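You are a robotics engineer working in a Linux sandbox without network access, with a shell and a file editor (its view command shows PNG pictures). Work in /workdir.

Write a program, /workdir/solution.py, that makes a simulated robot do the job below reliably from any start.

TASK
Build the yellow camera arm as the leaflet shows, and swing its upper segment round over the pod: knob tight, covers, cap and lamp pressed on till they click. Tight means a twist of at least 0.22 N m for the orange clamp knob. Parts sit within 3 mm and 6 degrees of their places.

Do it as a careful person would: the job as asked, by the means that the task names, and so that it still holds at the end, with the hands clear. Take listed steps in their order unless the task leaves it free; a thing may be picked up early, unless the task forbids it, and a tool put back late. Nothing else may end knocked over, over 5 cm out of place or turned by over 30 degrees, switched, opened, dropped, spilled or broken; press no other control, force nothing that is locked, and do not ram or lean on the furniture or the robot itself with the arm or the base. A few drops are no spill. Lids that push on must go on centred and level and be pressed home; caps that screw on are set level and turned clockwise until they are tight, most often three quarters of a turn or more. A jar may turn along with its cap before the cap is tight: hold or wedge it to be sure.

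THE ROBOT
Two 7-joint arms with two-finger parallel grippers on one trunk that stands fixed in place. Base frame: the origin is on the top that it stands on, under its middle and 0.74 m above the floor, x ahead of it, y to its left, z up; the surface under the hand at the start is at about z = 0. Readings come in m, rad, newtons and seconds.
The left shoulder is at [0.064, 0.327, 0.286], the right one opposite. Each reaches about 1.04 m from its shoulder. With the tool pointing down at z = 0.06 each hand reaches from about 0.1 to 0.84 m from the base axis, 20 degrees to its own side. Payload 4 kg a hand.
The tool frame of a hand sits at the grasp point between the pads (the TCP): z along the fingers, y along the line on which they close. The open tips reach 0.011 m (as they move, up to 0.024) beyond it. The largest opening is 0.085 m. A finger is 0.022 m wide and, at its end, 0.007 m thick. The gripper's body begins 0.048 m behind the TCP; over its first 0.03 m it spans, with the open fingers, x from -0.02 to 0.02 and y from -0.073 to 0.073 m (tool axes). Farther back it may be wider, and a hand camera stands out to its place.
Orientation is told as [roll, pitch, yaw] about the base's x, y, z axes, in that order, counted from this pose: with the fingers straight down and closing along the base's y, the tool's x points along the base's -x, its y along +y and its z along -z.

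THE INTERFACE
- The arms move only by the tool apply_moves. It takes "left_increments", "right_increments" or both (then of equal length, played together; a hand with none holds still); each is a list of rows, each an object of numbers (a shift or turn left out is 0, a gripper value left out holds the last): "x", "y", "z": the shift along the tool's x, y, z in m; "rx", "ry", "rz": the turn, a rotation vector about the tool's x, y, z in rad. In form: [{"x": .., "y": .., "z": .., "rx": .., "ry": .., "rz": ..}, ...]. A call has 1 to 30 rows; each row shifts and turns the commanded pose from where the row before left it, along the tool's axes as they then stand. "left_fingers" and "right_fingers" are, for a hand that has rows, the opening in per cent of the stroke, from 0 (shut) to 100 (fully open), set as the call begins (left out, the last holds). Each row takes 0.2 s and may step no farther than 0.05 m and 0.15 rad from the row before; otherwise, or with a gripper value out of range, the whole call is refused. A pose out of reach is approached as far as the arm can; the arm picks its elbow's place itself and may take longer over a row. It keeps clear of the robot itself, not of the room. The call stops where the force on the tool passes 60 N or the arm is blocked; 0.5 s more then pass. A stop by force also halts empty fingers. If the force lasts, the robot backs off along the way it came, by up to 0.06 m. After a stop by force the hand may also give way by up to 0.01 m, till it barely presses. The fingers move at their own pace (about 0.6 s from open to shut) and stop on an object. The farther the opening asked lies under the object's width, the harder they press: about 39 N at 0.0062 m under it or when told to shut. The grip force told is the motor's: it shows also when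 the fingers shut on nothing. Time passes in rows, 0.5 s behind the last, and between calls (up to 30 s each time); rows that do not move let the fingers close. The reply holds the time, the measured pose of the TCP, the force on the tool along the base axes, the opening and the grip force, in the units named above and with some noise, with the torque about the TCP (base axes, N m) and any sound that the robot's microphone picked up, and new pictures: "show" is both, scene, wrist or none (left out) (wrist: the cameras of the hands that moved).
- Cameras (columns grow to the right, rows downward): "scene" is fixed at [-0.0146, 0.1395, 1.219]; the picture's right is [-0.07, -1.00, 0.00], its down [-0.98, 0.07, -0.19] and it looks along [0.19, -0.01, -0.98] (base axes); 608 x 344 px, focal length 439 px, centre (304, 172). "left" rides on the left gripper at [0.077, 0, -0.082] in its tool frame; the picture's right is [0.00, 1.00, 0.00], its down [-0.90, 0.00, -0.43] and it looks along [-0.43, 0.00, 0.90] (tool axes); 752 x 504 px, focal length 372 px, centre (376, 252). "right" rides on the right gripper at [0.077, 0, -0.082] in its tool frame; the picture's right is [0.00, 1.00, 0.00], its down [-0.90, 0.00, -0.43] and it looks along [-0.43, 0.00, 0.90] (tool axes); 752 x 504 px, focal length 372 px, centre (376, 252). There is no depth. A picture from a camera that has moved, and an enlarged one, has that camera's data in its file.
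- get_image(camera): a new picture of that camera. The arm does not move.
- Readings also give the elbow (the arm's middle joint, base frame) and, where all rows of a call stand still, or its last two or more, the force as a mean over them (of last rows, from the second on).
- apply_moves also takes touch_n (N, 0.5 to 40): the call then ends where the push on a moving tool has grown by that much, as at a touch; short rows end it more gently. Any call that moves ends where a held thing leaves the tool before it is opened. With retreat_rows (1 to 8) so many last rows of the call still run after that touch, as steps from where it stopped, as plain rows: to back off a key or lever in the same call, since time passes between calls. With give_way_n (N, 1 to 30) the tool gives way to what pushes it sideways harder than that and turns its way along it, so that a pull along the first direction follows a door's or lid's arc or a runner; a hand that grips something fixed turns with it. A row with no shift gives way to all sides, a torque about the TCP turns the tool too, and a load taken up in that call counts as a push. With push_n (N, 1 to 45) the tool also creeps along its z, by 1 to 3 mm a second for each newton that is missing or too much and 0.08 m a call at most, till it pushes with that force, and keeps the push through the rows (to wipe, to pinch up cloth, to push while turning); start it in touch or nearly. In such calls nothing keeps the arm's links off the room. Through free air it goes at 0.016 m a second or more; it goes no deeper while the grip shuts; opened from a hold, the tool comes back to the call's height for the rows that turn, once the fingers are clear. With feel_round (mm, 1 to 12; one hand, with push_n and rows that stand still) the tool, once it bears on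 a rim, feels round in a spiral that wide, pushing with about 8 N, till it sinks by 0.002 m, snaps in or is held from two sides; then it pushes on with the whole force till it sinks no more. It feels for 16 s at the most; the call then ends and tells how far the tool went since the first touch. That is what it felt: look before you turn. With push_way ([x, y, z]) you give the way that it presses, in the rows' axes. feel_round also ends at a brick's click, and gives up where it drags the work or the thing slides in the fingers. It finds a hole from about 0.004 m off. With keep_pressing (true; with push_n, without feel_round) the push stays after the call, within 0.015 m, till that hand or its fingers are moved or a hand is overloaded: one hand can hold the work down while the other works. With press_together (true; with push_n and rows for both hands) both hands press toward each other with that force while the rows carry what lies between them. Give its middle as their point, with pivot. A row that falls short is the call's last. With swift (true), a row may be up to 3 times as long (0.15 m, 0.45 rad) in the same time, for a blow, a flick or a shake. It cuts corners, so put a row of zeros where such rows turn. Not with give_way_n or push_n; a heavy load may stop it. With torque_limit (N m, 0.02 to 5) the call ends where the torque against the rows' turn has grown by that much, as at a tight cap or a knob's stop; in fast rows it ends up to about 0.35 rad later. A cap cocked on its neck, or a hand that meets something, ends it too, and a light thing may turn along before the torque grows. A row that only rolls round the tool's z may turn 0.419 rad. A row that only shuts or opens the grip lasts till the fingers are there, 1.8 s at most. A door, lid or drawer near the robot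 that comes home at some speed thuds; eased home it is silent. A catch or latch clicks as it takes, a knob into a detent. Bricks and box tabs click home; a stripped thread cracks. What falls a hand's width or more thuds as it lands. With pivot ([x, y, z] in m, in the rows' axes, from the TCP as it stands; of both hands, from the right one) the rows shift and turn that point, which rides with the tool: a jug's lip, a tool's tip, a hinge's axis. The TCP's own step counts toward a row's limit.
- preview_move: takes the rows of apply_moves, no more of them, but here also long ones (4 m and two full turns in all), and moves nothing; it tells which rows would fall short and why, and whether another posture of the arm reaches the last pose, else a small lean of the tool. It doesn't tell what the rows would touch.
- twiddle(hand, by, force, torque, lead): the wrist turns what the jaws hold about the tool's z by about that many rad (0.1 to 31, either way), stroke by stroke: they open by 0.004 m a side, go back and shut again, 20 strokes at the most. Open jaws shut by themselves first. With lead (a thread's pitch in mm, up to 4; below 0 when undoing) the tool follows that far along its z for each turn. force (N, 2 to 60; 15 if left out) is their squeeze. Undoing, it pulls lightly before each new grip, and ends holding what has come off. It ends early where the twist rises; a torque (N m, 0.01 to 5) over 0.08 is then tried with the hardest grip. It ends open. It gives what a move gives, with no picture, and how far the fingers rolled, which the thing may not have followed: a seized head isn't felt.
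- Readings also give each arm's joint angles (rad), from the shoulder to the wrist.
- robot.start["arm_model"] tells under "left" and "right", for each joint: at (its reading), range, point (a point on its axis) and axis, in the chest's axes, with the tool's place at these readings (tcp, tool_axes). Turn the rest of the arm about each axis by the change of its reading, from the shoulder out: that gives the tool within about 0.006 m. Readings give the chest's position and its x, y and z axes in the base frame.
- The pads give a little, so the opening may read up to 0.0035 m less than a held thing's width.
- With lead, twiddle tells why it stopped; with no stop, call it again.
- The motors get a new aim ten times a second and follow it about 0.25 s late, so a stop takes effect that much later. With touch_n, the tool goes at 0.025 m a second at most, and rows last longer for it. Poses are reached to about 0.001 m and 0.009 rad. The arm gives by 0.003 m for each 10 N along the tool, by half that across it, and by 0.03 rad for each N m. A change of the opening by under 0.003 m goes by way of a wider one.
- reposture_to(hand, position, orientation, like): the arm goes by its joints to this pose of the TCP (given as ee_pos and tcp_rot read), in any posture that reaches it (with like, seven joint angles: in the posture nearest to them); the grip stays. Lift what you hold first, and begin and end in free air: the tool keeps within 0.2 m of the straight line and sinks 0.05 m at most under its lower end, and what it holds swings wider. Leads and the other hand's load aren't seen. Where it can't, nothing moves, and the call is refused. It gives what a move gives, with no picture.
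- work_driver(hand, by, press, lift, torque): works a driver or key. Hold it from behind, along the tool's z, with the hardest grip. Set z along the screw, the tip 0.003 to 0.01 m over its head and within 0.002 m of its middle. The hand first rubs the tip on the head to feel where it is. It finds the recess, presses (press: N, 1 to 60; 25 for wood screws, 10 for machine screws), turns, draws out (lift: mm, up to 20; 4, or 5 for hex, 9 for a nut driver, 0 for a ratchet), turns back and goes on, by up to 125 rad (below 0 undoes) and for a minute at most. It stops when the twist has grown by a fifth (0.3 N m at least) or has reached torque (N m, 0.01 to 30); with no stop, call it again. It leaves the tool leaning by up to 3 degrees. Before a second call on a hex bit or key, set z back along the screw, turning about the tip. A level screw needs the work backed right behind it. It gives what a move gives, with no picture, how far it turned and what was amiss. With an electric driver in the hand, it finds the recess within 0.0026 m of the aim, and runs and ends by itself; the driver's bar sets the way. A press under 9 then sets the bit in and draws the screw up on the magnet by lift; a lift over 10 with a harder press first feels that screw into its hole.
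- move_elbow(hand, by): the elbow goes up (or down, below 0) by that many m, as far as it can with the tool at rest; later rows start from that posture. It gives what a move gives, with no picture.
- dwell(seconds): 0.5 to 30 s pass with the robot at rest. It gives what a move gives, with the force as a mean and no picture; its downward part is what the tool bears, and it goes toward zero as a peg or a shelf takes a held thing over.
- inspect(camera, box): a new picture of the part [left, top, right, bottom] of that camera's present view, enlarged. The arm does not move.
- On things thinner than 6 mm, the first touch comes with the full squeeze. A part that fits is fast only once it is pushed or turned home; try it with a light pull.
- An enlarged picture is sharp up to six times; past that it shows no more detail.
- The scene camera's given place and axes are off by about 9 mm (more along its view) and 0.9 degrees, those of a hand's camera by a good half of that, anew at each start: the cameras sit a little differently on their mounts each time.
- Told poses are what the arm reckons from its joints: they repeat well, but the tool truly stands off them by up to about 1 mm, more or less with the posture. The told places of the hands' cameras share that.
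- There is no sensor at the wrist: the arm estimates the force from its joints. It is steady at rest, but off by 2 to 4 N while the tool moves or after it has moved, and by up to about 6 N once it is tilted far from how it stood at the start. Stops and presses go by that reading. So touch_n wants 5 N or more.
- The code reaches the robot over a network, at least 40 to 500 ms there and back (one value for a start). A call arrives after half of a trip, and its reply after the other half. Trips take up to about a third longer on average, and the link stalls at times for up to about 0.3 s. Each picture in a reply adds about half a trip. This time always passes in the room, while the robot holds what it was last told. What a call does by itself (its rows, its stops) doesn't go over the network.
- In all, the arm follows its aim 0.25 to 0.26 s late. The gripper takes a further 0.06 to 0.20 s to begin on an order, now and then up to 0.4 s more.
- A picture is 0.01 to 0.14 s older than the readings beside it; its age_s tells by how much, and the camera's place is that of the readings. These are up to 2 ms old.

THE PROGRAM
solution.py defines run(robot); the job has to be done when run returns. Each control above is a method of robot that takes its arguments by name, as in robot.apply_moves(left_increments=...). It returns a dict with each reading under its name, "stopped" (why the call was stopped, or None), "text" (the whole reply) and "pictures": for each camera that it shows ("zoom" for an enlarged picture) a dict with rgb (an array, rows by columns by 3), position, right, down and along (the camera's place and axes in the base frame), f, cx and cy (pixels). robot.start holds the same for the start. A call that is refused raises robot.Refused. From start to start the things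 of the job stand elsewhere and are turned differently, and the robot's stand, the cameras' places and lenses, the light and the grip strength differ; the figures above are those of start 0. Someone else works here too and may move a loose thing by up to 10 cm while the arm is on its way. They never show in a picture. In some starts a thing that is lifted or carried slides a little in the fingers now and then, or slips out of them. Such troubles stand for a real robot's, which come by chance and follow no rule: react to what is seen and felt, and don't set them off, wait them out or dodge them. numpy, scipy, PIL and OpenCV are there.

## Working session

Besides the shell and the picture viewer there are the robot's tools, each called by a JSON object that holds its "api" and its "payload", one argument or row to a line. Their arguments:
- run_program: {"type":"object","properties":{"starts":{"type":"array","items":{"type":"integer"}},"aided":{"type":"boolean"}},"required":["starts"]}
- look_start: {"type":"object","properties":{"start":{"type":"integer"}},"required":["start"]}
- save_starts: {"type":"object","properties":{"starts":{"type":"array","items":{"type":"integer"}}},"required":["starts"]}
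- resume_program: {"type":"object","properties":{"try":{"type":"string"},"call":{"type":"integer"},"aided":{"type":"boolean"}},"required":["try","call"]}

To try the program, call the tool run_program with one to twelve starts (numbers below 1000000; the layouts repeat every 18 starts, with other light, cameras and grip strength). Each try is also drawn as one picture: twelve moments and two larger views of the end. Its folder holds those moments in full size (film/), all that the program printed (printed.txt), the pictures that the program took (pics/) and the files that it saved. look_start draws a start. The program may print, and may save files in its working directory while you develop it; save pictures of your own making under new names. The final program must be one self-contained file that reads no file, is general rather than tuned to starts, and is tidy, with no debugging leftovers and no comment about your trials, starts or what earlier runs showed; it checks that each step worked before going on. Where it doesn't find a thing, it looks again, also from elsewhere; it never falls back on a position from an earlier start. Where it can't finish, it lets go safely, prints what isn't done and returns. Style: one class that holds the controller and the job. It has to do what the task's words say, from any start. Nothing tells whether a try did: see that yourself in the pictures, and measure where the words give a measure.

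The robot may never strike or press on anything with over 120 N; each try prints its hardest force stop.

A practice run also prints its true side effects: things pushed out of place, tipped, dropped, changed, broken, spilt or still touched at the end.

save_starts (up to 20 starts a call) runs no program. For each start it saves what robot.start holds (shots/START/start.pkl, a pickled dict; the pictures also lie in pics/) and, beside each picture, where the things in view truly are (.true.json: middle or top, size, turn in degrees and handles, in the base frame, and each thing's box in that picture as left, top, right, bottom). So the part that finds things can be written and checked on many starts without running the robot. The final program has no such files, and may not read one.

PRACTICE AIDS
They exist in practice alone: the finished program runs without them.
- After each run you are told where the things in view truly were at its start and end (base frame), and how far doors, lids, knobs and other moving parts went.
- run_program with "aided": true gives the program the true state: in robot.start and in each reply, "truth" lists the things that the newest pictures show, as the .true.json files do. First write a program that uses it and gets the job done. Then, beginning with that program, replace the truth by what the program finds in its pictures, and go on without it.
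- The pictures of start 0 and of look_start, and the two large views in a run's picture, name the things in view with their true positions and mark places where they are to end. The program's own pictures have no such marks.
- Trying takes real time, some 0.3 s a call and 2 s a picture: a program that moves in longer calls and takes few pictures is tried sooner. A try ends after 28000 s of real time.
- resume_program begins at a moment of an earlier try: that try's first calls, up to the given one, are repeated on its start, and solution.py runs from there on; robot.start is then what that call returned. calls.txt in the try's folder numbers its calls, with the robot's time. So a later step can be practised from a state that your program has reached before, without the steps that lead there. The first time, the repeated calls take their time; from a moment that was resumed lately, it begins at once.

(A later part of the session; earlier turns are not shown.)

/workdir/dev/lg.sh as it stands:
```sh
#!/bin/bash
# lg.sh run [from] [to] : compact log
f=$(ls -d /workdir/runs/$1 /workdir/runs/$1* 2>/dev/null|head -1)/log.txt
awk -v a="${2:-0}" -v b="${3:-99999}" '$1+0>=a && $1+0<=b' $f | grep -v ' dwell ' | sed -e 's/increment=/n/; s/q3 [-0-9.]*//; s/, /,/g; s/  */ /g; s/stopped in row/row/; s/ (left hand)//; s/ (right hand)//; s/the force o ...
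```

```bash
cd /workdir; W=200 dev/lg.sh 015_start0 100 800 | grep -v -E 'repos|VIEW|SEEN' | head -190
```

```text
 100.2 #47 apply r n8 p [444.9,185.4,227.2] w60.1 g0 F [2.1,1.9,-0.8] 
 101.3 fit ring [-0.2,-0.3,0.4,0.0,0.0,0.0] sup 0.71 n 284 err [-0.4,-0.2,0.6] tilt 0
 101.3 ===== arm #49
 101.3 PLAN arm True ('right',2.4,15.0)
 102.7 #50 apply r n1 fingers=76.24 p [445.3,185.6,227.0] w64.8 g0 F [2.1,1.6,-1.1] 
 117.4 fit arm [-0.4,-0.0,0.0,0.0,0.0,-0.1] sup 0.73 n 324 err [-0.1,-0.8,0.0] tilt 0
 119.0 #54 apply r n2 p [323.6,-255.2,47.2] w64.8 g0 F [1.6,1.0,-1.1] 
 120.5 #55 apply r n4 touch_n=8.0 p [322.1,-250.0,28.2] w64.8 g0 F [2.1,1.6,-1.3] 
 122.3 #56 apply r n1 fingers=50.35 p [322.1,-249.9,28.2] w50.0 g38 F [2.2,1.6,2.1] 
 123.8 #57 apply r n4 p [322.4,-250.0,89.0] w49.6 g38 F [3.6,1.8,-6.0] 
 126.5 #58 apply r n10 p [398.7,25.8,284.3] w49.6 g37 F [3.3,1.3,-7.0] 
 128.0 #59 apply r n3 p [449.9,88.7,220.2] w49.6 g37 F [1.3,2.3,-4.4] 
 129.2 fit arm [0.6,0.0,-0.1,0.1,0.8,-0.0] sup 0.57 n 514 err [0.3,0.2,0.5] tilt 0
 129.2 fit rig [-0.0,0.5,0.0,0.0,0.0,-0.0] sup 0.83 n 48 
 130.9 #62 apply r n3 p [449.6,107.8,197.0] w49.6 g37 F [1.5,1.5,-4.1] 
 134.6 #63 apply r n28 touch_n=10.0 p [450.1,108.0,161.0] w49.6 g37 F [2.8,1.0,-5.9] STOP row 15: touch
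 138.3 #64 apply r n8 push_n=15.0 feel_roun=3.0 p [450.4,107.8,116.2] w49.6 g37 F [3.7,0.3,-2.2] STOP the right tool went since the first touch: [0.0002,-0.0003,-0.0461] | row 8: it sank and bears aga
 138.3 SEAT arm True [0.6,-0.0,0.0] tilt 14
 139.4 #65 apply r n1 fingers=71.53 p [450.4,107.9,116.4] w61.2 g0 F [2.7,1.6,0.0] 
 141.7 #66 apply r n8 p [450.3,87.3,220.4] w61.2 g0 F [2.2,1.4,-0.1] 
 142.8 fit arm [-0.6,0.1,0.0,0.0,0.0,0.3] sup 0.82 n 304 err [-0.0,-1.1,0.2] tilt 1
 142.8 ===== pin #68
 145.0 #69 apply l n6 p [322.7,485.9,137.7] w85.3 g0 F [-0.5,-0.4,-0.5] 
 146.2 fit pin [-0.9,-1.4,-3.6,0.0,0.6,1.5] sup 0.58 n 184 err [0.5,-1.2,-3.7] tilt 84
 146.2 PLAN pin True None
 146.2 PLAN pin False None
 146.2 PRINT no hand can get at the pin; trying again
 148.3 #72 apply l n5 p [328.1,504.6,311.3] w85.3 g0 F [-1.2,0.3,-2.0] 
 153.4 #75 apply l n5 p [328.3,485.3,137.7] w85.3 g0 F [-0.8,-0.1,-0.2] 
 154.6 fit pin [0.4,-0.7,-0.6,0.0,-0.7,1.3] sup 0.60 n 189 err [0.4,-0.8,-0.7] tilt 84
 154.6 PLAN pin True ('left',2.8,40.0)
 156.5 #78 apply l n1 fingers=37.65 p [328.4,485.6,138.2] w32.3 g0 F [-1.1,-0.9,-1.1] 
 166.8 fit pin [0.9,0.2,1.2,0.0,0.8,-0.4] sup 0.58 n 196 err [-0.3,-0.2,0.5] tilt 84
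 168.2 #82 apply l n2 p [311.1,468.4,41.7] w32.3 g0 F [-0.2,0.4,-1.3] 
 169.7 #83 apply l n4 touch_n=8.0 p [319.7,457.5,26.8] w32.3 g0 F [-0.3,0.6,-0.4] 
 170.8 #84 apply l n1 fingers=11.76 p [319.7,457.7,26.9] w17.2 g27 F [-0.2,0.4,-0.5] 
 172.3 #85 apply l n4 p [318.7,458.4,87.0] w17.2 g27 F [-0.3,-0.6,-2.0] 
 174.8 #86 apply r n9 p [228.2,-116.7,386.8] w61.2 g0 F [1.3,-0.2,0.0] 
 180.9 #87 apply l n26 p [440.8,254.1,257.1] w17.2 g28 F [-0.1,0.4,-2.7] 
 185.9 fit pin [-0.4,0.0,0.6,0.0,-0.2,0.0] sup 0.52 n 90 err [0.2,0.2,-0.4] tilt 0
 185.9 fit pin [-1.8,-0.0,3.7,0.0,-5.2,0.0] sup 0.54 n 104 err [-0.1,1.5,-4.1] tilt 0
 185.9 fit pin [-0.0,0.0,0.0,-0.0,0.1,-0.0] sup 0.58 n 102 err [-0.1,1.4,-4.1] tilt 0
 185.9 fit lower [0.2,1.6,-0.3,0.0,0.0,0.1] sup 0.65 n 97 
 187.4 #91 apply l n2 p [445.3,241.7,190.2] w17.2 g27 F [-1.3,0.3,0.3] 
 191.5 #92 apply l n17 touch_n=10.0 p [444.9,242.1,142.6] w17.2 g27 F [-0.7,-1.7,8.0] 
 191.5 SEAT pin True [-0.4,0.1,0.2] tilt 44
 193.4 #93 apply l n1 fingers=32.94 p [444.8,241.8,143.4] w28.4 g0 F [-0.4,-0.3,-0.3] 
 195.1 #94 apply l n5 p [441.8,254.8,201.1] w28.4 g0 F [-1.1,-0.6,-3.5] 
 196.3 fit pin [1.0,-0.5,1.3,0.0,0.0,0.0] sup 0.48 n 108 err [-0.7,-0.6,0.1] tilt 0
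 196.3 ===== swing #96
 197.7 #97 apply r n1 fingers=65.88 p [228.2,-116.6,386.4] w56.4 g0 F [1.8,0.4,-1.2] 
 200.2 #98 apply l n9 p [320.9,408.6,387.4] w28.4 g0 F [-0.2,-1.2,-1.1] 
 206.1 #99 apply r n26 p [450.1,100.7,210.5] w56.4 g0 F [0.9,1.2,-2.0] 
 207.2 fit upper [0.1,0.1,0.0,0.0,0.0,0.1] sup 0.72 n 452 
 207.2 SWING 0.21 -0.23
 209.0 #102 apply r n4 p [449.8,100.3,149.7] w56.4 g0 F [2.1,1.5,-1.1] 
 211.2 #103 apply r n1 fingers=42.35 p [449.7,100.5,151.0] w42.8 g38 F [2.5,3.9,1.4] 
 216.9 #104 apply r n25 p [364.0,-50.2,149.3] w42.8 g38 F [0.7,1.5,-1.8] heard: click,click
 218.0 #105 apply r n1 fingers=65.88 p [363.9,-50.3,149.4] w56.4 g0 F [1.5,1.9,-1.0] 
 219.4 #106 apply r n4 p [363.8,-51.1,209.7] w56.4 g0 F [2.1,-0.8,-1.5] 
 220.4 #107 apply r n1 fingers=65.88 p [363.6,-51.2,209.2] w56.4 g0 F [2.4,-0.4,-1.6] 
 221.3 #108 apply r n1 p [363.6,-50.0,211.4] w56.4 g0 F [2.4,-0.2,-1.3] 
 222.5 fit upper [-1.5,0.6,0.0,0.0,0.0,-0.2] sup 0.84 n 451 
 222.5 SWING 119.26 -0.56
 224.5 #111 apply r n5 p [363.8,-49.4,150.2] w56.4 g0 F [0.9,1.3,0.3] 
 226.2 #112 apply r n1 fingers=42.35 p [363.8,-49.5,150.2] w42.8 g39 F [1.4,1.2,0.1] 
 227.8 #113 apply r n4 p [363.7,-49.8,150.7] w42.8 g38 F [1.0,0.5,0.8] 
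 229.1 #114 apply r n1 fingers=65.88 p [363.8,-49.8,150.7] w56.4 g0 F [1.4,1.4,0.6] 
 230.6 #115 apply r n4 p [363.5,-49.3,211.1] w56.4 g0 F [1.9,1.9,-0.2] 
 231.5 #116 apply r n1 fingers=65.88 p [363.4,-49.3,210.7] w56.4 g0 F [1.6,1.7,0.3] 
 232.4 #117 apply r n1 p [363.5,-50.4,210.7] w56.4 g0 F [2.0,1.3,0.6] 
 233.6 fit upper [-1.2,0.3,0.0,0.0,0.0,-0.4] sup 0.81 n 449 
 233.6 SWING 119.17 -0.46
 235.6 #120 apply r n5 p [364.4,-48.9,150.9] w56.4 g0 F [2.0,0.3,0.3] 
 237.4 #121 apply r n1 fingers=42.35 p [364.3,-49.3,151.1] w42.8 g38 F [1.8,-1.0,0.2] 
 238.8 #122 apply r n4 p [364.1,-49.3,151.2] w42.8 g38 F [2.0,-1.6,0.8] 
 240.1 #123 apply r n1 fingers=65.88 p [363.6,-49.3,149.9] w56.4 g0 F [1.8,-0.4,0.5] 
 241.6 #124 apply r n4 p [364.1,-49.8,210.7] w56.4 g0 F [0.7,1.4,-0.6] 
 242.5 #125 apply r n1 fingers=65.88 p [364.1,-49.6,210.2] w56.4 g0 F [1.0,1.3,-0.8] 
 243.4 #126 apply r n1 p [362.8,-50.0,211.2] w56.4 g0 F [1.8,1.1,-0.5] 
 244.6 fit upper [-0.7,0.2,0.0,0.0,0.0,-0.1] sup 0.83 n 451 
 244.6 SWING 119.58 -0.27
 244.6 ===== washer #128
 244.6 PLAN washer True ('left',0.3,0.0)
 246.1 #129 apply l n1 fingers=60.0 p [320.6,408.6,387.5] w51.2 g0 F [-1.3,0.7,-0.9] 
 248.8 #130 apply l n9 p [435.9,508.3,99.2] w51.2 g0 F [-0.8,-0.8,-1.1] 
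 249.9 fit washer [0.2,0.6,0.0,0.0,0.0,0.0] sup 0.78 n 264 err [-0.5,-0.3,0.0] tilt 0
 251.3 #133 apply l n2 p [436.3,509.4,44.5] w51.2 g0 F [-1.4,-0.2,-1.0] 
 252.8 #134 apply l n4 touch_n=8.0 p [436.6,509.8,24.3] w51.2 g0 F [-0.3,-0.8,-0.8] 
 254.1 #135 apply l n1 fingers=34.12 p [436.7,509.7,24.6] w40.0 g37 F [0.0,-0.7,-0.9] 
 255.3 #136 apply l n3 p [436.2,510.2,84.9] w40.0 g37 F [0.4,-0.7,-1.9] 
 258.1 #137 apply l n9 p [468.1,180.5,223.8] w40.0 g37 F [0.0,0.4,-1.9] 
 259.3 fit washer [-0.1,0.0,-0.4,0.0,-0.3,-0.0] sup 0.80 n 253 err [-0.8,-0.2,0.2] tilt 0
 259.3 fit rig [-1.1,-0.5,0.2,0.0,0.0,0.0] sup 0.80 n 180 
 261.1 #140 apply l n4 p [449.2,169.9,193.2] w40.0 g37 F [0.0,0.0,-0.3] 
 264.2 #141 apply l n12 touch_n=10.0 p [449.8,169.3,162.7] w40.0 g37 F [-2.2,0.7,7.2] 
 264.2 SEAT washer True [0.8,-0.7,0.1] tilt 0
 265.9 #142 apply l n1 fingers=55.29 p [449.7,169.3,162.7] w46.8 g0 F [-0.8,0.1,0.1] 
 267.5 #143 apply l n5 p [467.1,181.9,220.3] w46.8 g0 F [-1.4,-0.1,-0.9] 
 268.7 fit washer [0.6,-0.1,1.4,0.0,0.0,0.0] sup 0.87 n 235 err [-0.7,-0.6,1.8] tilt 1
 268.7 ===== knob #145
 268.7 PLAN knob True ('right',0.3,0.0)
 270.4 #146 apply r n1 fingers=62.35 p [362.8,-49.8,211.1] w53.6 g0 F [3.0,1.2,-1.0] 
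 273.6 #147 apply l n12 p [283.6,481.5,385.3] w46.8 g0 F [-0.2,-1.0,-1.2] 
 276.2 #148 apply r n10 p [250.6,259.4,107.2] w53.6 g0 F [1.1,1.2,0.0] 
 277.4 fit knob [-0.2,3.1,0.0,0.0,0.0,0.0] sup 0.56 n 285 err [0.0,0.6,-0.5] tilt 0
 278.9 #151 apply r n2 p [250.6,263.0,51.7] w53.6 g0 F [2.3,0.9,-0.4] 
 280.3 #152 apply r n4 touch_n=8.0 p [251.2,262.1,31.8] w53.6 g0 F [1.3,1.7,0.7] 
 281.9 #153 apply r n1 fingers=36.47 p [251.2,262.1,32.0] w39.2 g38 F [1.3,1.9,0.5] 
 283.2 #154 apply r n3 p [251.0,262.0,91.6] w39.2 g39 F [1.8,1.4,-1.5] 
 285.3 #155 apply r n7 p [432.5,160.2,230.1] w39.2 g38 F [1.4,1.0,-0.2] 
 286.4 fit knob [-0.1,-0.0,-0.4,0.0,1.0,-0.0] sup 0.71 n 248 err [-0.3,-0.3,0.2] tilt 0
 286.4 fit rig [1.8,0.6,-0.0,0.0,0.0,-0.0] sup 0.62 n 54 
 288.1 #158 apply r n3 p [450.3,171.2,200.4] w39.2 g38 F [1.8,1.0,-1.2] 
 290.6 #159 apply r n9 touch_n=10.0 p [450.2,170.2,185.4] w39.2 g38 F [1.8,0.4,0.7] STOP row 9: touch
 290.6 SEAT knob True [-0.4,-0.3,7.4] tilt 1
 291.7 #160 apply r n1 fingers=65.88 p [450.2,170.2,185.3] w56.0 g0 F [1.7,0.6,0.2] 
 294.8 #161 apply r n12 p [450.7,170.9,185.8] w56.0 g0 F [1.9,2.3,-0.7] 
 303.5 #162 twidd r by=2.4 force=20.0 torque=0.32 lead=1.25 p [449.5,170.2,186.0] w58.0 g0 F [1.8,1.5,0.4] fingers rolled: 2.409 | strokes: 2
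 307.8 #163 apply r n18 p [451.1,170.3,185.2] w58.0 g0 F [1.3,2.4,-0.2] 
 316.4 #164 twidd r by=2.4 force=20.0 torque=0.32 lead=1.25 p [449.8,170.2,184.7] w58.4 g0 F [1.6,0.9,-0.2] fingers rolled: 2.409 | strokes: 2
 320.6 #165 apply r n18 p [451.1,171.0,184.8] w58.4 g0 F [1.7,2.2,0.0] 
 329.2 #166 twidd r by=2.4 force=20.0 torque=0.32 lead=1.25 p [449.1,170.3,185.1] w58.4 g0 F [3.7,0.8,-1.7] fingers rolled: 2.409 | strokes: 2
 333.5 #167 apply r n18 p [451.9,170.7,183.8] w58.4 g0 F [2.4,1.6,-0.9] 
 342.1 #168 twidd r by=2.4 force=20.0 torque=0.32 lead=1.25 p [449.5,170.2,184.7] w58.8 g0 F [1.7,0.7,-0.3] fingers rolled: 2.409 | strokes: 2
 346.4 #169 apply r n18 p [450.5,170.2,183.0] w58.8 g0 F [0.6,0.5,-0.2] 
 354.9 #170 twidd r by=2.4 force=20.0 torque=0.32 lead=1.25 p [449.5,170.4,182.9] w58.8 g0 F [2.2,1.0,-0.6] fingers rolled: 2.409 | strokes: 2
 359.2 #171 apply r n18 p [450.5,170.8,183.9] w58.8 g0 F [1.8,0.7,-0.5] 
 367.8 #172 twidd r by=2.4 force=20.0 torque=0.32 lead=1.25 p [449.6,170.2,184.3] w58.8 g0 F [1.3,1.3,-0.6] fingers rolled: 2.409 | strokes: 2
 372.1 #173 apply r n18 p [450.2,170.8,183.0] w58.8 g0 F [2.0,2.4,-1.8] 
 380.7 #174 twidd r by=2.4 force=20.0 torque=0.32 lead=1.25 p [449.7,170.1,182.6] w58.8 g0 F [0.7,1.2,-0.4] fingers rolled: 2.409 | strokes: 2
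 385.0 #175 apply r n18 p [451.0,170.9,182.9] w58.8 g0 F [2.0,0.5,-0.5] 
 393.6 #176 twidd r by=2.4 force=20.0 torque=0.32 lead=1.25 p [449.8,170.4,182.4] w58.4 g0 F [0.6,0.4,-1.0] fingers rolled: 2.409 | strokes: 2
 397.9 #177 apply r n18 p [450.8,170.3,182.4] w58.4 g0 F [2.2,1.6,0.7] 
 406.5 #178 twidd r by=2.4 force=20.0 torque=0.32 lead=1.25 p [449.5,170.4,182.1] w58.0 g0 F [0.9,2.3,0.9] fingers rolled: 2.409 | strokes: 2
 410.8 #179 apply r n18 p [451.3,170.1,182.7] w58.0 g0 F [1.3,1.4,-0.5] 
 419.4 #180 twidd r by=2.4 force=20.0 torque=0.32 lead=1.25 p [449.4,170.4,182.5] w57.5 g0 F [1.5,1.7,-0.8] fingers rolled: 2.409 | strokes: 2
 423.6 #181 apply r n18 p [451.3,170.3,181.6] w57.5 g0 F [1.0,0.6,-0.8] 
 432.2 #182 twidd r by=2.4 force=20.0 torque=0.32 lead=1.25 p [449.2,170.6,181.0] w57.3 g0 F [2.4,-0.1,-0.6] fingers rolled: 2.409 | strokes: 2
 436.5 #183 apply r n18 p [451.3,170.0,180.5] w57.3 g0 F [2.8,1.5,-1.0] 
 445.1 #184 twidd r by=2.4 force=20.0 torque=0.32 lead=1.25 p [449.6,170.5,181.0] w56.8 g0 F [1.1,1.8,-1.1] fingers rolled: 2.409 | strokes: 2
 449.4 #185 apply r n18 p [450.5,170.7,180.4] w56.8 g0 F [0.9,1.3,-1.3] 
 458.0 #186 twidd r by=2.4 force=20.0 torque=0.32 lead=1.25 p [449.8,170.2,179.8] w56.8 g0 F [2.2,-0.2,-1.0] fingers rolled: 2.409 | strokes: 2
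 462.3 #187 apply r n18 p [450.8,170.5,180.4] w56.8 g0 F [1.5,2.1,0.1] 
 470.9 #188 twidd r by=2.4 force=20.0 torque=0.32 lead=1.25 p [449.6,170.8,180.4] w56.8 g0 F [1.8,2.5,-2.9] fingers rolled: 2.409 | strokes: 2
 475.1 #189 apply r n18 p [450.2,170.7,178.5] w56.8 g0 F [2.3,1.5,-0.6] 
 483.8 #190 twidd r by=2.4 force=20.0 torque=0.32 lead=1.25 p [449.8,170.3,178.4] w57.3 g0 F [2.6,1.4,-1.1] fingers rolled: 2.409 | strokes: 2
 488.0 #191 apply r n18 p [450.7,169.9,179.3] w57.3 g0 F [2.3,1.2,-1.4] 
 496.6 #192 twidd r by=2.4 force=20.0 torque=0.32 lead=1.25 p [449.6,170.7,179.5] w56.8 g0 F [2.0,1.5,-1.1] fingers rolled: 2.409 | strokes: 2
 500.9 #193 apply r n18 p [450.5,170.5,178.5] w56.8 g0 F [1.3,1.7,-1.3] 
 513.0 #194 twidd r by=2.4 force=20.0 torque=0.32 lead=1.25 p [449.9,170.2,178.7] w56.8 g0 F [0.6,1.4,-0.8] STOP fingers rolled: 0.017 | strokes: 2 | stopped: the twist at the wrist rose to the torque
 513.0 TIGHT -1.5999999999999999 2.4 38.56099999999999 the twist at the wrist rose to the torque asked for
 514.5 #195 apply r n4 p [450.1,170.6,238.9] w56.8 g0 F [1.4,2.0,-2.1] 
 515.7 fit knob [-1.2,-0.5,0.7,0.0,0.0,0.0] sup 0.59 n 283 err [-0.6,0.7,1.6] tilt 0
 515.7 ===== cap #197
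 515.7 PLAN cap True ('right',0.4,0.0)
 517.8 #198 apply r n1 fingers=58.82 p [450.1,170.4,238.5] w50.4 g0 F [2.1,1.4,-1.8] 
 520.1 #199 apply r n7 p [250.7,98.7,149.9] w50.4 g0 F [1.9,2.4,-0.7] 
 521.2 #200 apply r n2 p [252.2,100.5,100.5] w50.4 g0 F [1.9,-0.4,-0.6] 
 522.4 fit cap [1.0,-1.0,0.0,0.0,0.0,0.0] sup 0.61 n 244 err [-0.8,0.2,-0.5] tilt 0
 523.7 #203 apply r n2 p [252.0,99.8,44.7] w50.4 g0 F [1.5,0.4,0.2] 
 525.2 #204 apply r n4 touch_n=8.0 p [252.5,99.4,25.6] w50.4 g0 F [1.1,1.9,-0.2] 
 526.8 #205 apply r n1 fingers=32.94 p [252.8,99.3,25.6] w35.6 g38 F [1.3,1.4,-0.1] 
 528.1 #206 apply r n3 p [251.9,98.9,85.8] w35.6 g38 F [0.7,2.6,-1.6] 
 530.5 #207 apply r n8 p [400.6,-55.2,280.2] w35.6 g38 F [1.1,2.1,-2.1] 
 531.8 #208 apply r n3 p [444.8,-18.3,211.8] w35.6 g38 F [1.3,1.8,-1.5] 
 533.0 fit cap [-0.4,-0.0,0.5,-0.0,0.3,0.0] sup 0.54 n 194 err [-0.1,-0.8,-1.2] tilt 1
 533.0 fit cap [3.3,0.0,0.8,0.0,-14.7,0.0] sup 0.57 n 218 err [0.5,1.2,-1.3] tilt 1
 533.0 fit cap [-0.0,-0.0,0.1,0.0,-0.2,0.0] sup 0.58 n 215 err [0.5,1.1,-1.4] tilt 1
 533.0 fit upper [-1.6,0.4,0.4,0.0,0.0,0.0] sup 0.70 n 375 
 534.6 #211 apply r n3 p [449.2,0.4,185.3] w35.6 g38 F [1.1,2.2,-1.1] 
 536.6 #212 apply r n6 touch_n=10.0 p [449.7,0.6,174.2] w35.6 g38 F [-1.5,0.8,6.9] 
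 538.8 #213 apply r n8 push_n=25.0 p [451.5,0.1,172.6] w35.6 g38 F [-3.5,-4.7,25.5] heard: snap
 538.8 SEAT cap True [2.3,-0.7,-0.3] tilt 0
 540.9 #214 apply r n1 fingers=54.12 p [451.7,0.4,173.1] w46.3 g0 F [1.5,2.5,-0.7] 
 542.4 #215 apply r n4 p [444.0,-18.5,197.7] w46.3 g0 F [1.4,1.7,-1.7] 
 543.6 fit cap [1.6,2.2,1.7,0.0,0.0,0.0] sup 0.61 n 238 err [-0.2,1.0,0.0] tilt 0
 543.6 ===== short #217
 543.6 PLAN short True ('right',0.5,0.0)
 545.0 #218 apply r n1 fingers=47.06 p [444.0,-18.4,197.4] w40.5 g0 F [1.6,1.5,-1.8] 
 546.1 #219 apply r n2 p [444.1,-19.4,248.5] w40.5 g0 F [1.7,2.1,-1.5] 
 552.2 fit short [0.0,-1.2,0.0,0.0,0.0,-0.4] sup 0.92 n 211 err [-0.4,-0.2,-0.5] tilt 0
 553.6 #223 apply r n2 p [204.6,35.6,49.9] w40.5 g0 F [1.6,1.4,-0.3] 
 555.1 #224 apply r n4 touch_n=8.0 p [205.1,36.0,31.3] w40.5 g0 F [3.0,1.7,-0.4] 
 556.9 #225 apply r n1 fingers=21.18 p [205.0,36.1,31.3] w26.0 g39 F [2.6,1.7,-0.5] 
 558.4 #226 apply r n4 p [204.9,36.0,91.9] w26.0 g38 F [2.9,0.0,-0.9] 
 566.6 #228 apply r n2 p [378.9,-39.6,213.5] w26.0 g38 F [2.0,1.2,-1.0] 
 567.8 fit short [-0.4,-0.1,-0.1,-0.0,-0.0,0.1] sup 0.80 n 161 err [-0.9,0.2,-0.3] tilt 0
 567.8 fit upper [3.2,-0.5,0.3,0.0,0.0,0.2] sup 0.77 n 262 
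 569.5 #231 apply r n4 p [400.0,-29.3,184.6] w26.0 g38 F [1.6,0.8,0.3] 
```

```bash
cd /workdir; W=200 dev/lg.sh 015_start0 567 800 | grep -v -E 'repos|VIEW|SEEN' | grep -E 'fit|SEAT|====|push|touch_n=10'; ls runs/015_start0; cat runs/015_start0/printed.txt | tail -30
```

```text
 567.8 fit short [-0.4,-0.1,-0.1,-0.0,-0.0,0.1] sup 0.80 n 161 err [-0.9,0.2,-0.3] tilt 0
 567.8 fit upper [3.2,-0.5,0.3,0.0,0.0,0.2] sup 0.77 n 262 
 571.2 #232 apply r n5 touch_n=10.0 p [399.8,-30.0,174.0] w26.0 g38 F [0.2,-1.3,9.1] heard: snap
 571.2 SEAT short True [-0.4,-0.3,0.8] tilt 1
 575.9 fit short [0.6,0.2,0.5,0.0,0.0,-0.2] sup 0.84 n 196 err [-0.1,-0.2,-0.1] tilt 0
 575.9 ===== long #236
 581.5 fit long [1.1,-0.2,0.0,0.0,0.0,-0.3] sup 0.88 n 192 err [0.3,-0.7,-0.5] tilt 0
 595.8 fit long [0.0,0.1,-0.5,0.0,-0.9,-0.0] sup 0.99 n 93 err [-1.0,-0.6,0.6] tilt 0
 595.8 fit lower [0.8,-1.0,-0.5,0.0,0.0,0.1] sup 0.63 n 172 
 599.1 #251 apply l n5 touch_n=10.0 p [450.8,87.4,142.7] w26.0 g38 F [-3.6,-0.1,7.5] heard: snap
 599.1 SEAT long True [-0.4,-0.1,1.0] tilt 16
 603.4 fit long [0.1,0.4,1.2,0.0,0.0,-0.0] sup 0.99 n 204 err [-0.2,0.2,0.0] tilt 0
 603.4 ===== sleeve #255
 613.7 fit sleeve [2.4,1.1,0.0,0.0,0.0,0.0] sup 0.91 n 378 err [0.3,0.6,0.0] tilt 0
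 626.8 fit sleeve [-0.2,0.1,-0.2,0.2,0.3,-0.0] sup 0.75 n 363 err [-0.5,0.1,0.2] tilt 1
 626.8 fit upper [0.0,-1.0,-0.0,0.0,0.0,0.2] sup 0.75 n 341 
 631.4 #272 apply l n11 touch_n=10.0 p [350.3,-60.8,171.8] w39.6 g38 F [0.7,2.5,6.3] 
 631.4 SEAT sleeve True [0.3,-0.6,0.5] tilt 0
 635.7 fit sleeve [-0.4,-0.7,0.6,0.0,0.0,0.0] sup 0.85 n 353 err [0.3,0.4,-0.3] tilt 0
 635.7 ===== camera #276
 651.3 fit camera [-0.2,1.2,0.0,0.0,0.0,0.0] sup 0.74 n 458 err [-0.2,-0.3,0.0] tilt 0
 661.7 fit camera [0.0,-0.0,-0.8,0.1,-0.5,-0.0] sup 0.84 n 326 err [-0.9,0.2,0.3] tilt 0
 661.7 fit sleeve [0.1,0.3,0.3,0.0,0.0,0.0] sup 0.85 n 175 err [0.4,0.7,-0.6] tilt 0
 668.0 #292 apply r n19 touch_n=10.0 p [352.7,-60.8,189.3] w37.9 g38 F [2.4,0.6,5.8] 
 668.0 SEAT camera True [-0.7,0.3,1.0] tilt 15
 672.8 fit camera [-0.4,0.3,0.6,0.0,0.0,0.0] sup 0.77 n 434 err [0.1,0.1,-0.2] tilt 0
 672.8 ===== lamp #296
 684.9 fit lamp [0.7,-0.7,0.0,0.0,0.0,0.0] sup 0.83 n 200 err [0.2,0.7,0.0] tilt 0
 697.2 fit lamp [-0.7,0.0,0.0,0.0,0.2,-0.0] sup 0.90 n 124 err [-0.6,0.0,-0.4] tilt 0
 697.2 fit camera [-0.4,-0.1,0.1,0.0,0.0,-0.0] sup 0.82 n 399 err [-0.3,-0.0,-0.6] tilt 0
 700.5 #314 apply l n5 touch_n=10.0 p [350.2,-61.1,222.0] w23.9 g38 F [-0.9,-0.7,6.5] 
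 702.8 #315 apply l n8 push_n=25.0 p [350.8,-62.8,219.5] w23.9 g38 F [-1.7,-1.1,23.9] heard: snap
 702.8 SEAT lamp True [1.4,-2.4,-1.1] tilt 0
 707.9 fit lamp [1.2,-2.1,0.7,0.0,0.0,0.0] sup 0.86 n 192 err [-0.6,0.3,-0.2] tilt 0
calls.txt
film
film.png
log.txt
pics
printed.txt
solution.py
state128.pkl
state145.pkl
state15.pkl
state197.pkl
state217.pkl
state236.pkl
state255.pkl
state276.pkl
state296.pkl
state32.pkl
state49.pkl
state68.pkl
state96.pkl
v001.pkl
v002.pkl
v003.pkl
v004.pkl
v005.pkl
v006.pkl
v007.pkl
v008.pkl
v009.pkl
v010.pkl
v011.pkl
v012.pkl
v013.pkl
v014.pkl
v015.pkl
v016.pkl
v017.pkl
v018.pkl
v019.pkl
v020.pkl
v021.pkl
v022.pkl
v023.pkl
v024.pkl
v025.pkl
v026.pkl
v027.pkl
v028.pkl
v029.pkl
v030.pkl
v031.pkl
v032.pkl
v033.pkl
v034.pkl
v035.pkl
v036.pkl
v037.pkl
v038.pkl
v039.pkl
v040.pkl
v041.pkl
v042.pkl
v043.pkl
v044.pkl
v045.pkl
v046.pkl
v047.pkl
v048.pkl
no hand can get at the pin; trying again
```

```bash
cd /workdir; W=230 dev/lg.sh 015_start1 90 200 | grep -v -E 'repos|VIEW|SEEN' | head -70
```

```text
 92.7 #47 apply r n25 touch_n=10.0 p [449.5,268.5,121.9] w50.4 g18 F [-1.7,-1.4,1.2] 
 92.7 SEAT ring True [0.1,0.2,1.7] tilt 15
 93.9 #48 apply r n1 fingers=70.59 p [450.1,268.9,120.3] w60.1 g0 F [0.4,0.5,0.6] 
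 96.4 #49 apply r n8 p [444.8,249.4,219.0] w60.1 g0 F [0.0,1.0,-0.7] 
 97.6 fit ring [0.1,-0.7,-0.5,0.0,0.0,0.0] sup 0.92 n 287 err [-0.5,0.2,0.1] tilt 0
 97.6 ===== arm #51
 97.6 PLAN arm True ('left',1.2,0.0)
 99.4 #52 apply l n1 fingers=76.24 p [-0.6,595.9,386.6] w65.2 g0 F [-1.6,-0.9,-0.8] 
 103.3 #53 apply r n16 p [318.6,-248.5,385.6] w60.1 g0 F [0.0,0.5,0.7] 
 113.7 #56 apply l n3 p [170.7,-127.2,102.6] w65.2 g0 F [-0.6,-0.3,0.7] 
 114.9 fit arm [1.1,0.0,0.0,0.0,0.0,-0.1] sup 0.71 n 331 err [-0.3,0.1,0.0] tilt 0
 116.5 #59 apply l n2 p [169.0,-128.7,46.3] w65.2 g0 F [-0.7,-2.2,0.1] 
 118.1 #60 apply l n4 touch_n=8.0 p [169.2,-129.1,27.5] w65.2 g0 F [0.4,-1.2,0.1] 
 119.4 #61 apply l n1 fingers=50.35 p [169.2,-129.1,28.0] w49.3 g17 F [-0.5,-0.2,0.4] 
 120.8 #62 apply l n3 p [169.0,-128.6,88.0] w49.3 g17 F [-0.4,-0.7,-4.3] 
 122.1 #63 apply r n3 p [331.9,-328.8,386.2] w60.1 g0 F [1.6,1.1,0.6] 
 131.6 fit arm [0.4,0.1,-1.4,-0.1,-0.3,-0.1] sup 0.56 n 425 err [0.4,-0.8,0.9] tilt 1
 131.6 fit rig [0.4,-1.6,0.0,0.0,0.0,-0.0] sup 0.93 n 19 
 133.4 #67 apply l n3 p [449.8,209.7,196.3] w49.0 g17 F [0.2,-0.6,-3.6] 
 138.4 #68 apply l n29 touch_n=10.0 p [450.3,209.1,143.6] w49.0 g18 F [-0.1,-1.9,-1.7] STOP row 21: touch
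 155.7 #69 apply l n8 push_n=15.0 feel_roun=3.0 p [452.6,209.4,141.6] w49.0 g17 F [1.6,-11.0,3.2] the left tool went since the first touch: [0.0022,0.0,-0.0019]
 155.7 SEAT arm False [2.4,0.2,26.3] tilt 0
 158.2 #70 apply l n9 p [451.2,214.4,223.3] w49.3 g18 F [1.7,-0.8,-4.8] 
 158.2 PRINT the arm did not go in; trying again
 159.2 #71 apply l n1 p [450.5,189.0,224.6] w49.3 g17 F [-0.8,-0.6,-3.7] 
 160.6 fit arm [-0.2,0.5,-1.4,-0.0,1.9,0.2] sup 0.59 n 386 err [0.9,-0.6,2.5] tilt 3
 161.9 #74 apply l n1 p [449.7,190.1,224.1] w49.3 g18 F [-1.4,-2.3,-4.4] 
 163.1 fit arm [0.0,-0.0,0.0,0.0,0.1,0.0] sup 0.58 n 381 err [1.0,-0.7,1.9] tilt 2
 163.1 fit rig [0.0,0.0,0.0,0.0,0.0,0.0] sup 0.00 n 0 
 164.9 #77 apply l n3 p [450.0,209.8,194.4] w49.3 g17 F [-1.8,-1.3,-5.1] 
 170.2 #78 apply l n28 touch_n=10.0 p [449.6,210.0,134.1] w49.3 g17 F [0.2,-1.6,-2.2] STOP row 23: touch
 182.6 #79 apply l n8 push_n=15.0 feel_roun=3.0 p [452.1,209.1,131.9] w49.0 g17 F [1.5,1.8,-2.1] STOP the left tool went since the first touch: [0.0024,-0.0008,-0.0022] | row 8: it sank and bears again,or is held from two sides; t
 182.6 SEAT arm False [2.4,-0.8,18.0] tilt 2
 185.3 #80 apply l n10 p [452.5,209.4,223.9] w49.0 g17 F [0.7,-1.0,-2.8] 
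 185.3 PRINT the arm did not go in; trying again
 186.5 fit arm [0.5,-0.6,-0.0,0.1,-0.8,-0.0] sup 0.54 n 393 err [0.2,-1.4,1.8] tilt 1
 186.5 fit arm [0.6,-0.3,-0.7,0.0,-0.7,0.0] sup 0.58 n 390 err [0.5,-1.3,2.4] tilt 1
 186.5 fit arm [0.0,0.0,0.0,0.0,0.0,-0.0] sup 0.58 n 382 err [0.5,-1.3,2.4] tilt 1
 190.3 #83 apply l n9 p [420.5,-102.1,220.5] w49.0 g18 F [-1.2,-1.7,-3.6] 
 192.0 #84 apply l n4 p [470.7,-163.3,85.3] w49.0 g17 F [-1.4,-0.9,-5.4] 
 193.8 #85 apply l n3 p [467.9,-167.4,48.7] w49.3 g17 F [-3.1,-1.3,8.4] 
 195.1 #86 apply l n9 touch_n=6.0 p [468.7,-165.9,48.7] w49.3 g17 F [0.0,-1.5,-3.4] STOP row 3: touch
 196.2 #87 apply l n1 fingers=71.53 p [469.8,-164.8,49.4] w61.2 g1 F [-2.6,-0.6,-0.4] 
 197.5 #88 apply l n3 p [471.4,-164.9,85.4] w60.8 g0 F [-2.5,-0.6,-0.5] 
 199.4 #89 apply r n5 p [168.9,-295.2,454.1] w60.1 g0 F [1.1,-0.7,1.0] 
```

```bash
cd /workdir; for s in 0 1 9 15; do echo start $s; grep -B3 'fit rig' runs/015_start$s/log.txt | grep -E 'VIEW|fit arm|fit rig' | sed -n 5,9p | cut -c1-140; grep -oE ' w[0-9.]+ g[0-9]+' runs/015_start$s/log.txt | sort | uniq -c | sort -k3.2 -n | tail -3; done; cat dev/vv.py
```

```text
start 0
 129.2 VIEW 13 right zoom 1.0
 129.2    fit arm [0.6, 0.0, -0.1, 0.1, 0.8, -0.0] sup 0.57 n 514 err [0.3, 0.2, 0.5] tilt 0
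 129.2    fit rig [-0.0, 0.5, 0.0, 0.0, 0.0, -0.0] sup 0.83 n 48 
 259.3 VIEW 26 left zoom 1.8
 259.3    fit rig [-1.1, -0.5, 0.2, 0.0, 0.0, 0.0] sup 0.80 n 180 
     10  w26.0 g38
     10  w56.8 g0
     17  w56.4 g0
start 1
 131.6 VIEW 13 left zoom 1.0
 131.6    fit arm [0.4, 0.1, -1.4, -0.1, -0.3, -0.1] sup 0.56 n 425 err [0.4, -0.8, 0.9] tilt 1
 131.6    fit rig [0.4, -1.6, 0.0, 0.0, 0.0, -0.0] sup 0.93 n 19 
 163.1 VIEW 15 left zoom 1.0
 163.1    fit arm [0.0, -0.0, 0.0, 0.0, 0.1, 0.0] sup 0.58 n 381 err [1.0, -0.7, 1.9] tilt 2
     14  w65.2 g0
     16  w49.3 g17
     21  w49.0 g17
start 9
 151.6 VIEW 15 right zoom 1.0
 151.6    fit arm [0.4, 0.2, -1.6, -0.1, -0.8, -0.2] sup 0.59 n 417 err [-0.0, 0.3, 1.5] tilt 0
 151.6    fit rig [0.0, 0.0, 0.0, 0.0, 0.0, 0.0] sup 0.00 n 0 
 184.7 VIEW 17 right zoom 1.0
 184.7    fit arm [-0.1, 0.0, -0.1, -0.0, -0.1, -0.0] sup 0.63 n 309 err [-0.6, -0.1, 1.2] tilt 1
      9  w85.3 g0
     12  w64.5 g0
     36  w48.7 g25
start 15
 139.5 VIEW 16 left zoom 1.0
 139.5    fit arm [-0.0, 0.0, -0.1, 0.0, -0.1, -0.0] sup 0.58 n 383 err [0.2, -0.8, 2.2] tilt 1
 139.5    fit rig [0.0, 0.0, 0.0, 0.0, 0.0, 0.0] sup 0.00 n 0 
 169.4 VIEW 18 left zoom 1.0
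 169.4    fit arm [0.0, 0.0, 0.0, -0.1, 0.0, 0.0] sup 0.57 n 344 err [-0.7, -0.8, 2.5] tilt 1
      9  w49.0 g19
     18  w65.3 g0
     35  w49.0 g20
"""vv.py run n[:name] ... : views with the model drawn on (poses as they stood before the fit)"""
from off import *
def getv(run,n):
    d=pickle.load(open((glob.glob('/workdir/runs/%s/v%03d.pkl'%(run,n))+glob.glob('/workdir/runs/%s*/v%03d.pkl'%(run,n)))[0],'rb')); v=Record(**d)
    if v.rgb.ndim<3: v.rgb=cv2.imdecode(v.rgb,1)
    v.image=cv2.GaussianBlur(np.sqrt(v.rgb.astype('f4')/255),(0,0),0.7); return v
if __name__=='__main__':
  ims=[];names=[]; n_=len(sys.argv)-2; W=752 if n_<=4 else 600 if n_<=9 else 450; H=W*504//752
  for a in sys.argv[2:]:
    run=sys.argv[1]
    if '/' in a: run,a=a.split('/')
    n,*nm=a.split(':'); v=getv(run,int(n)); P=dict(v.poses)
    if v.held: P[v.held]=v.tool@v.hold
    nm=[x for x in nm if x in P]
    ims.append(draw(v,[(SHAPES[x],P[x]) for x in nm],crop=False,size=(W,H)) if nm else cv2.resize((255*(v.rgb/255.)**0.75).astype('u1'),(W,H),interpolation=cv2.INTER_AREA)); names.append(a)
  if os.path.exists('/workdir/dev/t.png'): os.remove('/workdir/dev/t.png')
  sheet(ims,min(n_,2 if n_<=4 else 3 if n_<=9 else 4),(W,H),names)
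```

```bash
cd /workdir/dev; python3 vv.py 015_start0 13:arm:rig 015_start1/13:arm:rig 015_start9/15:arm:rig 015_start15/16:arm:rig
```

```text
(no output)
```

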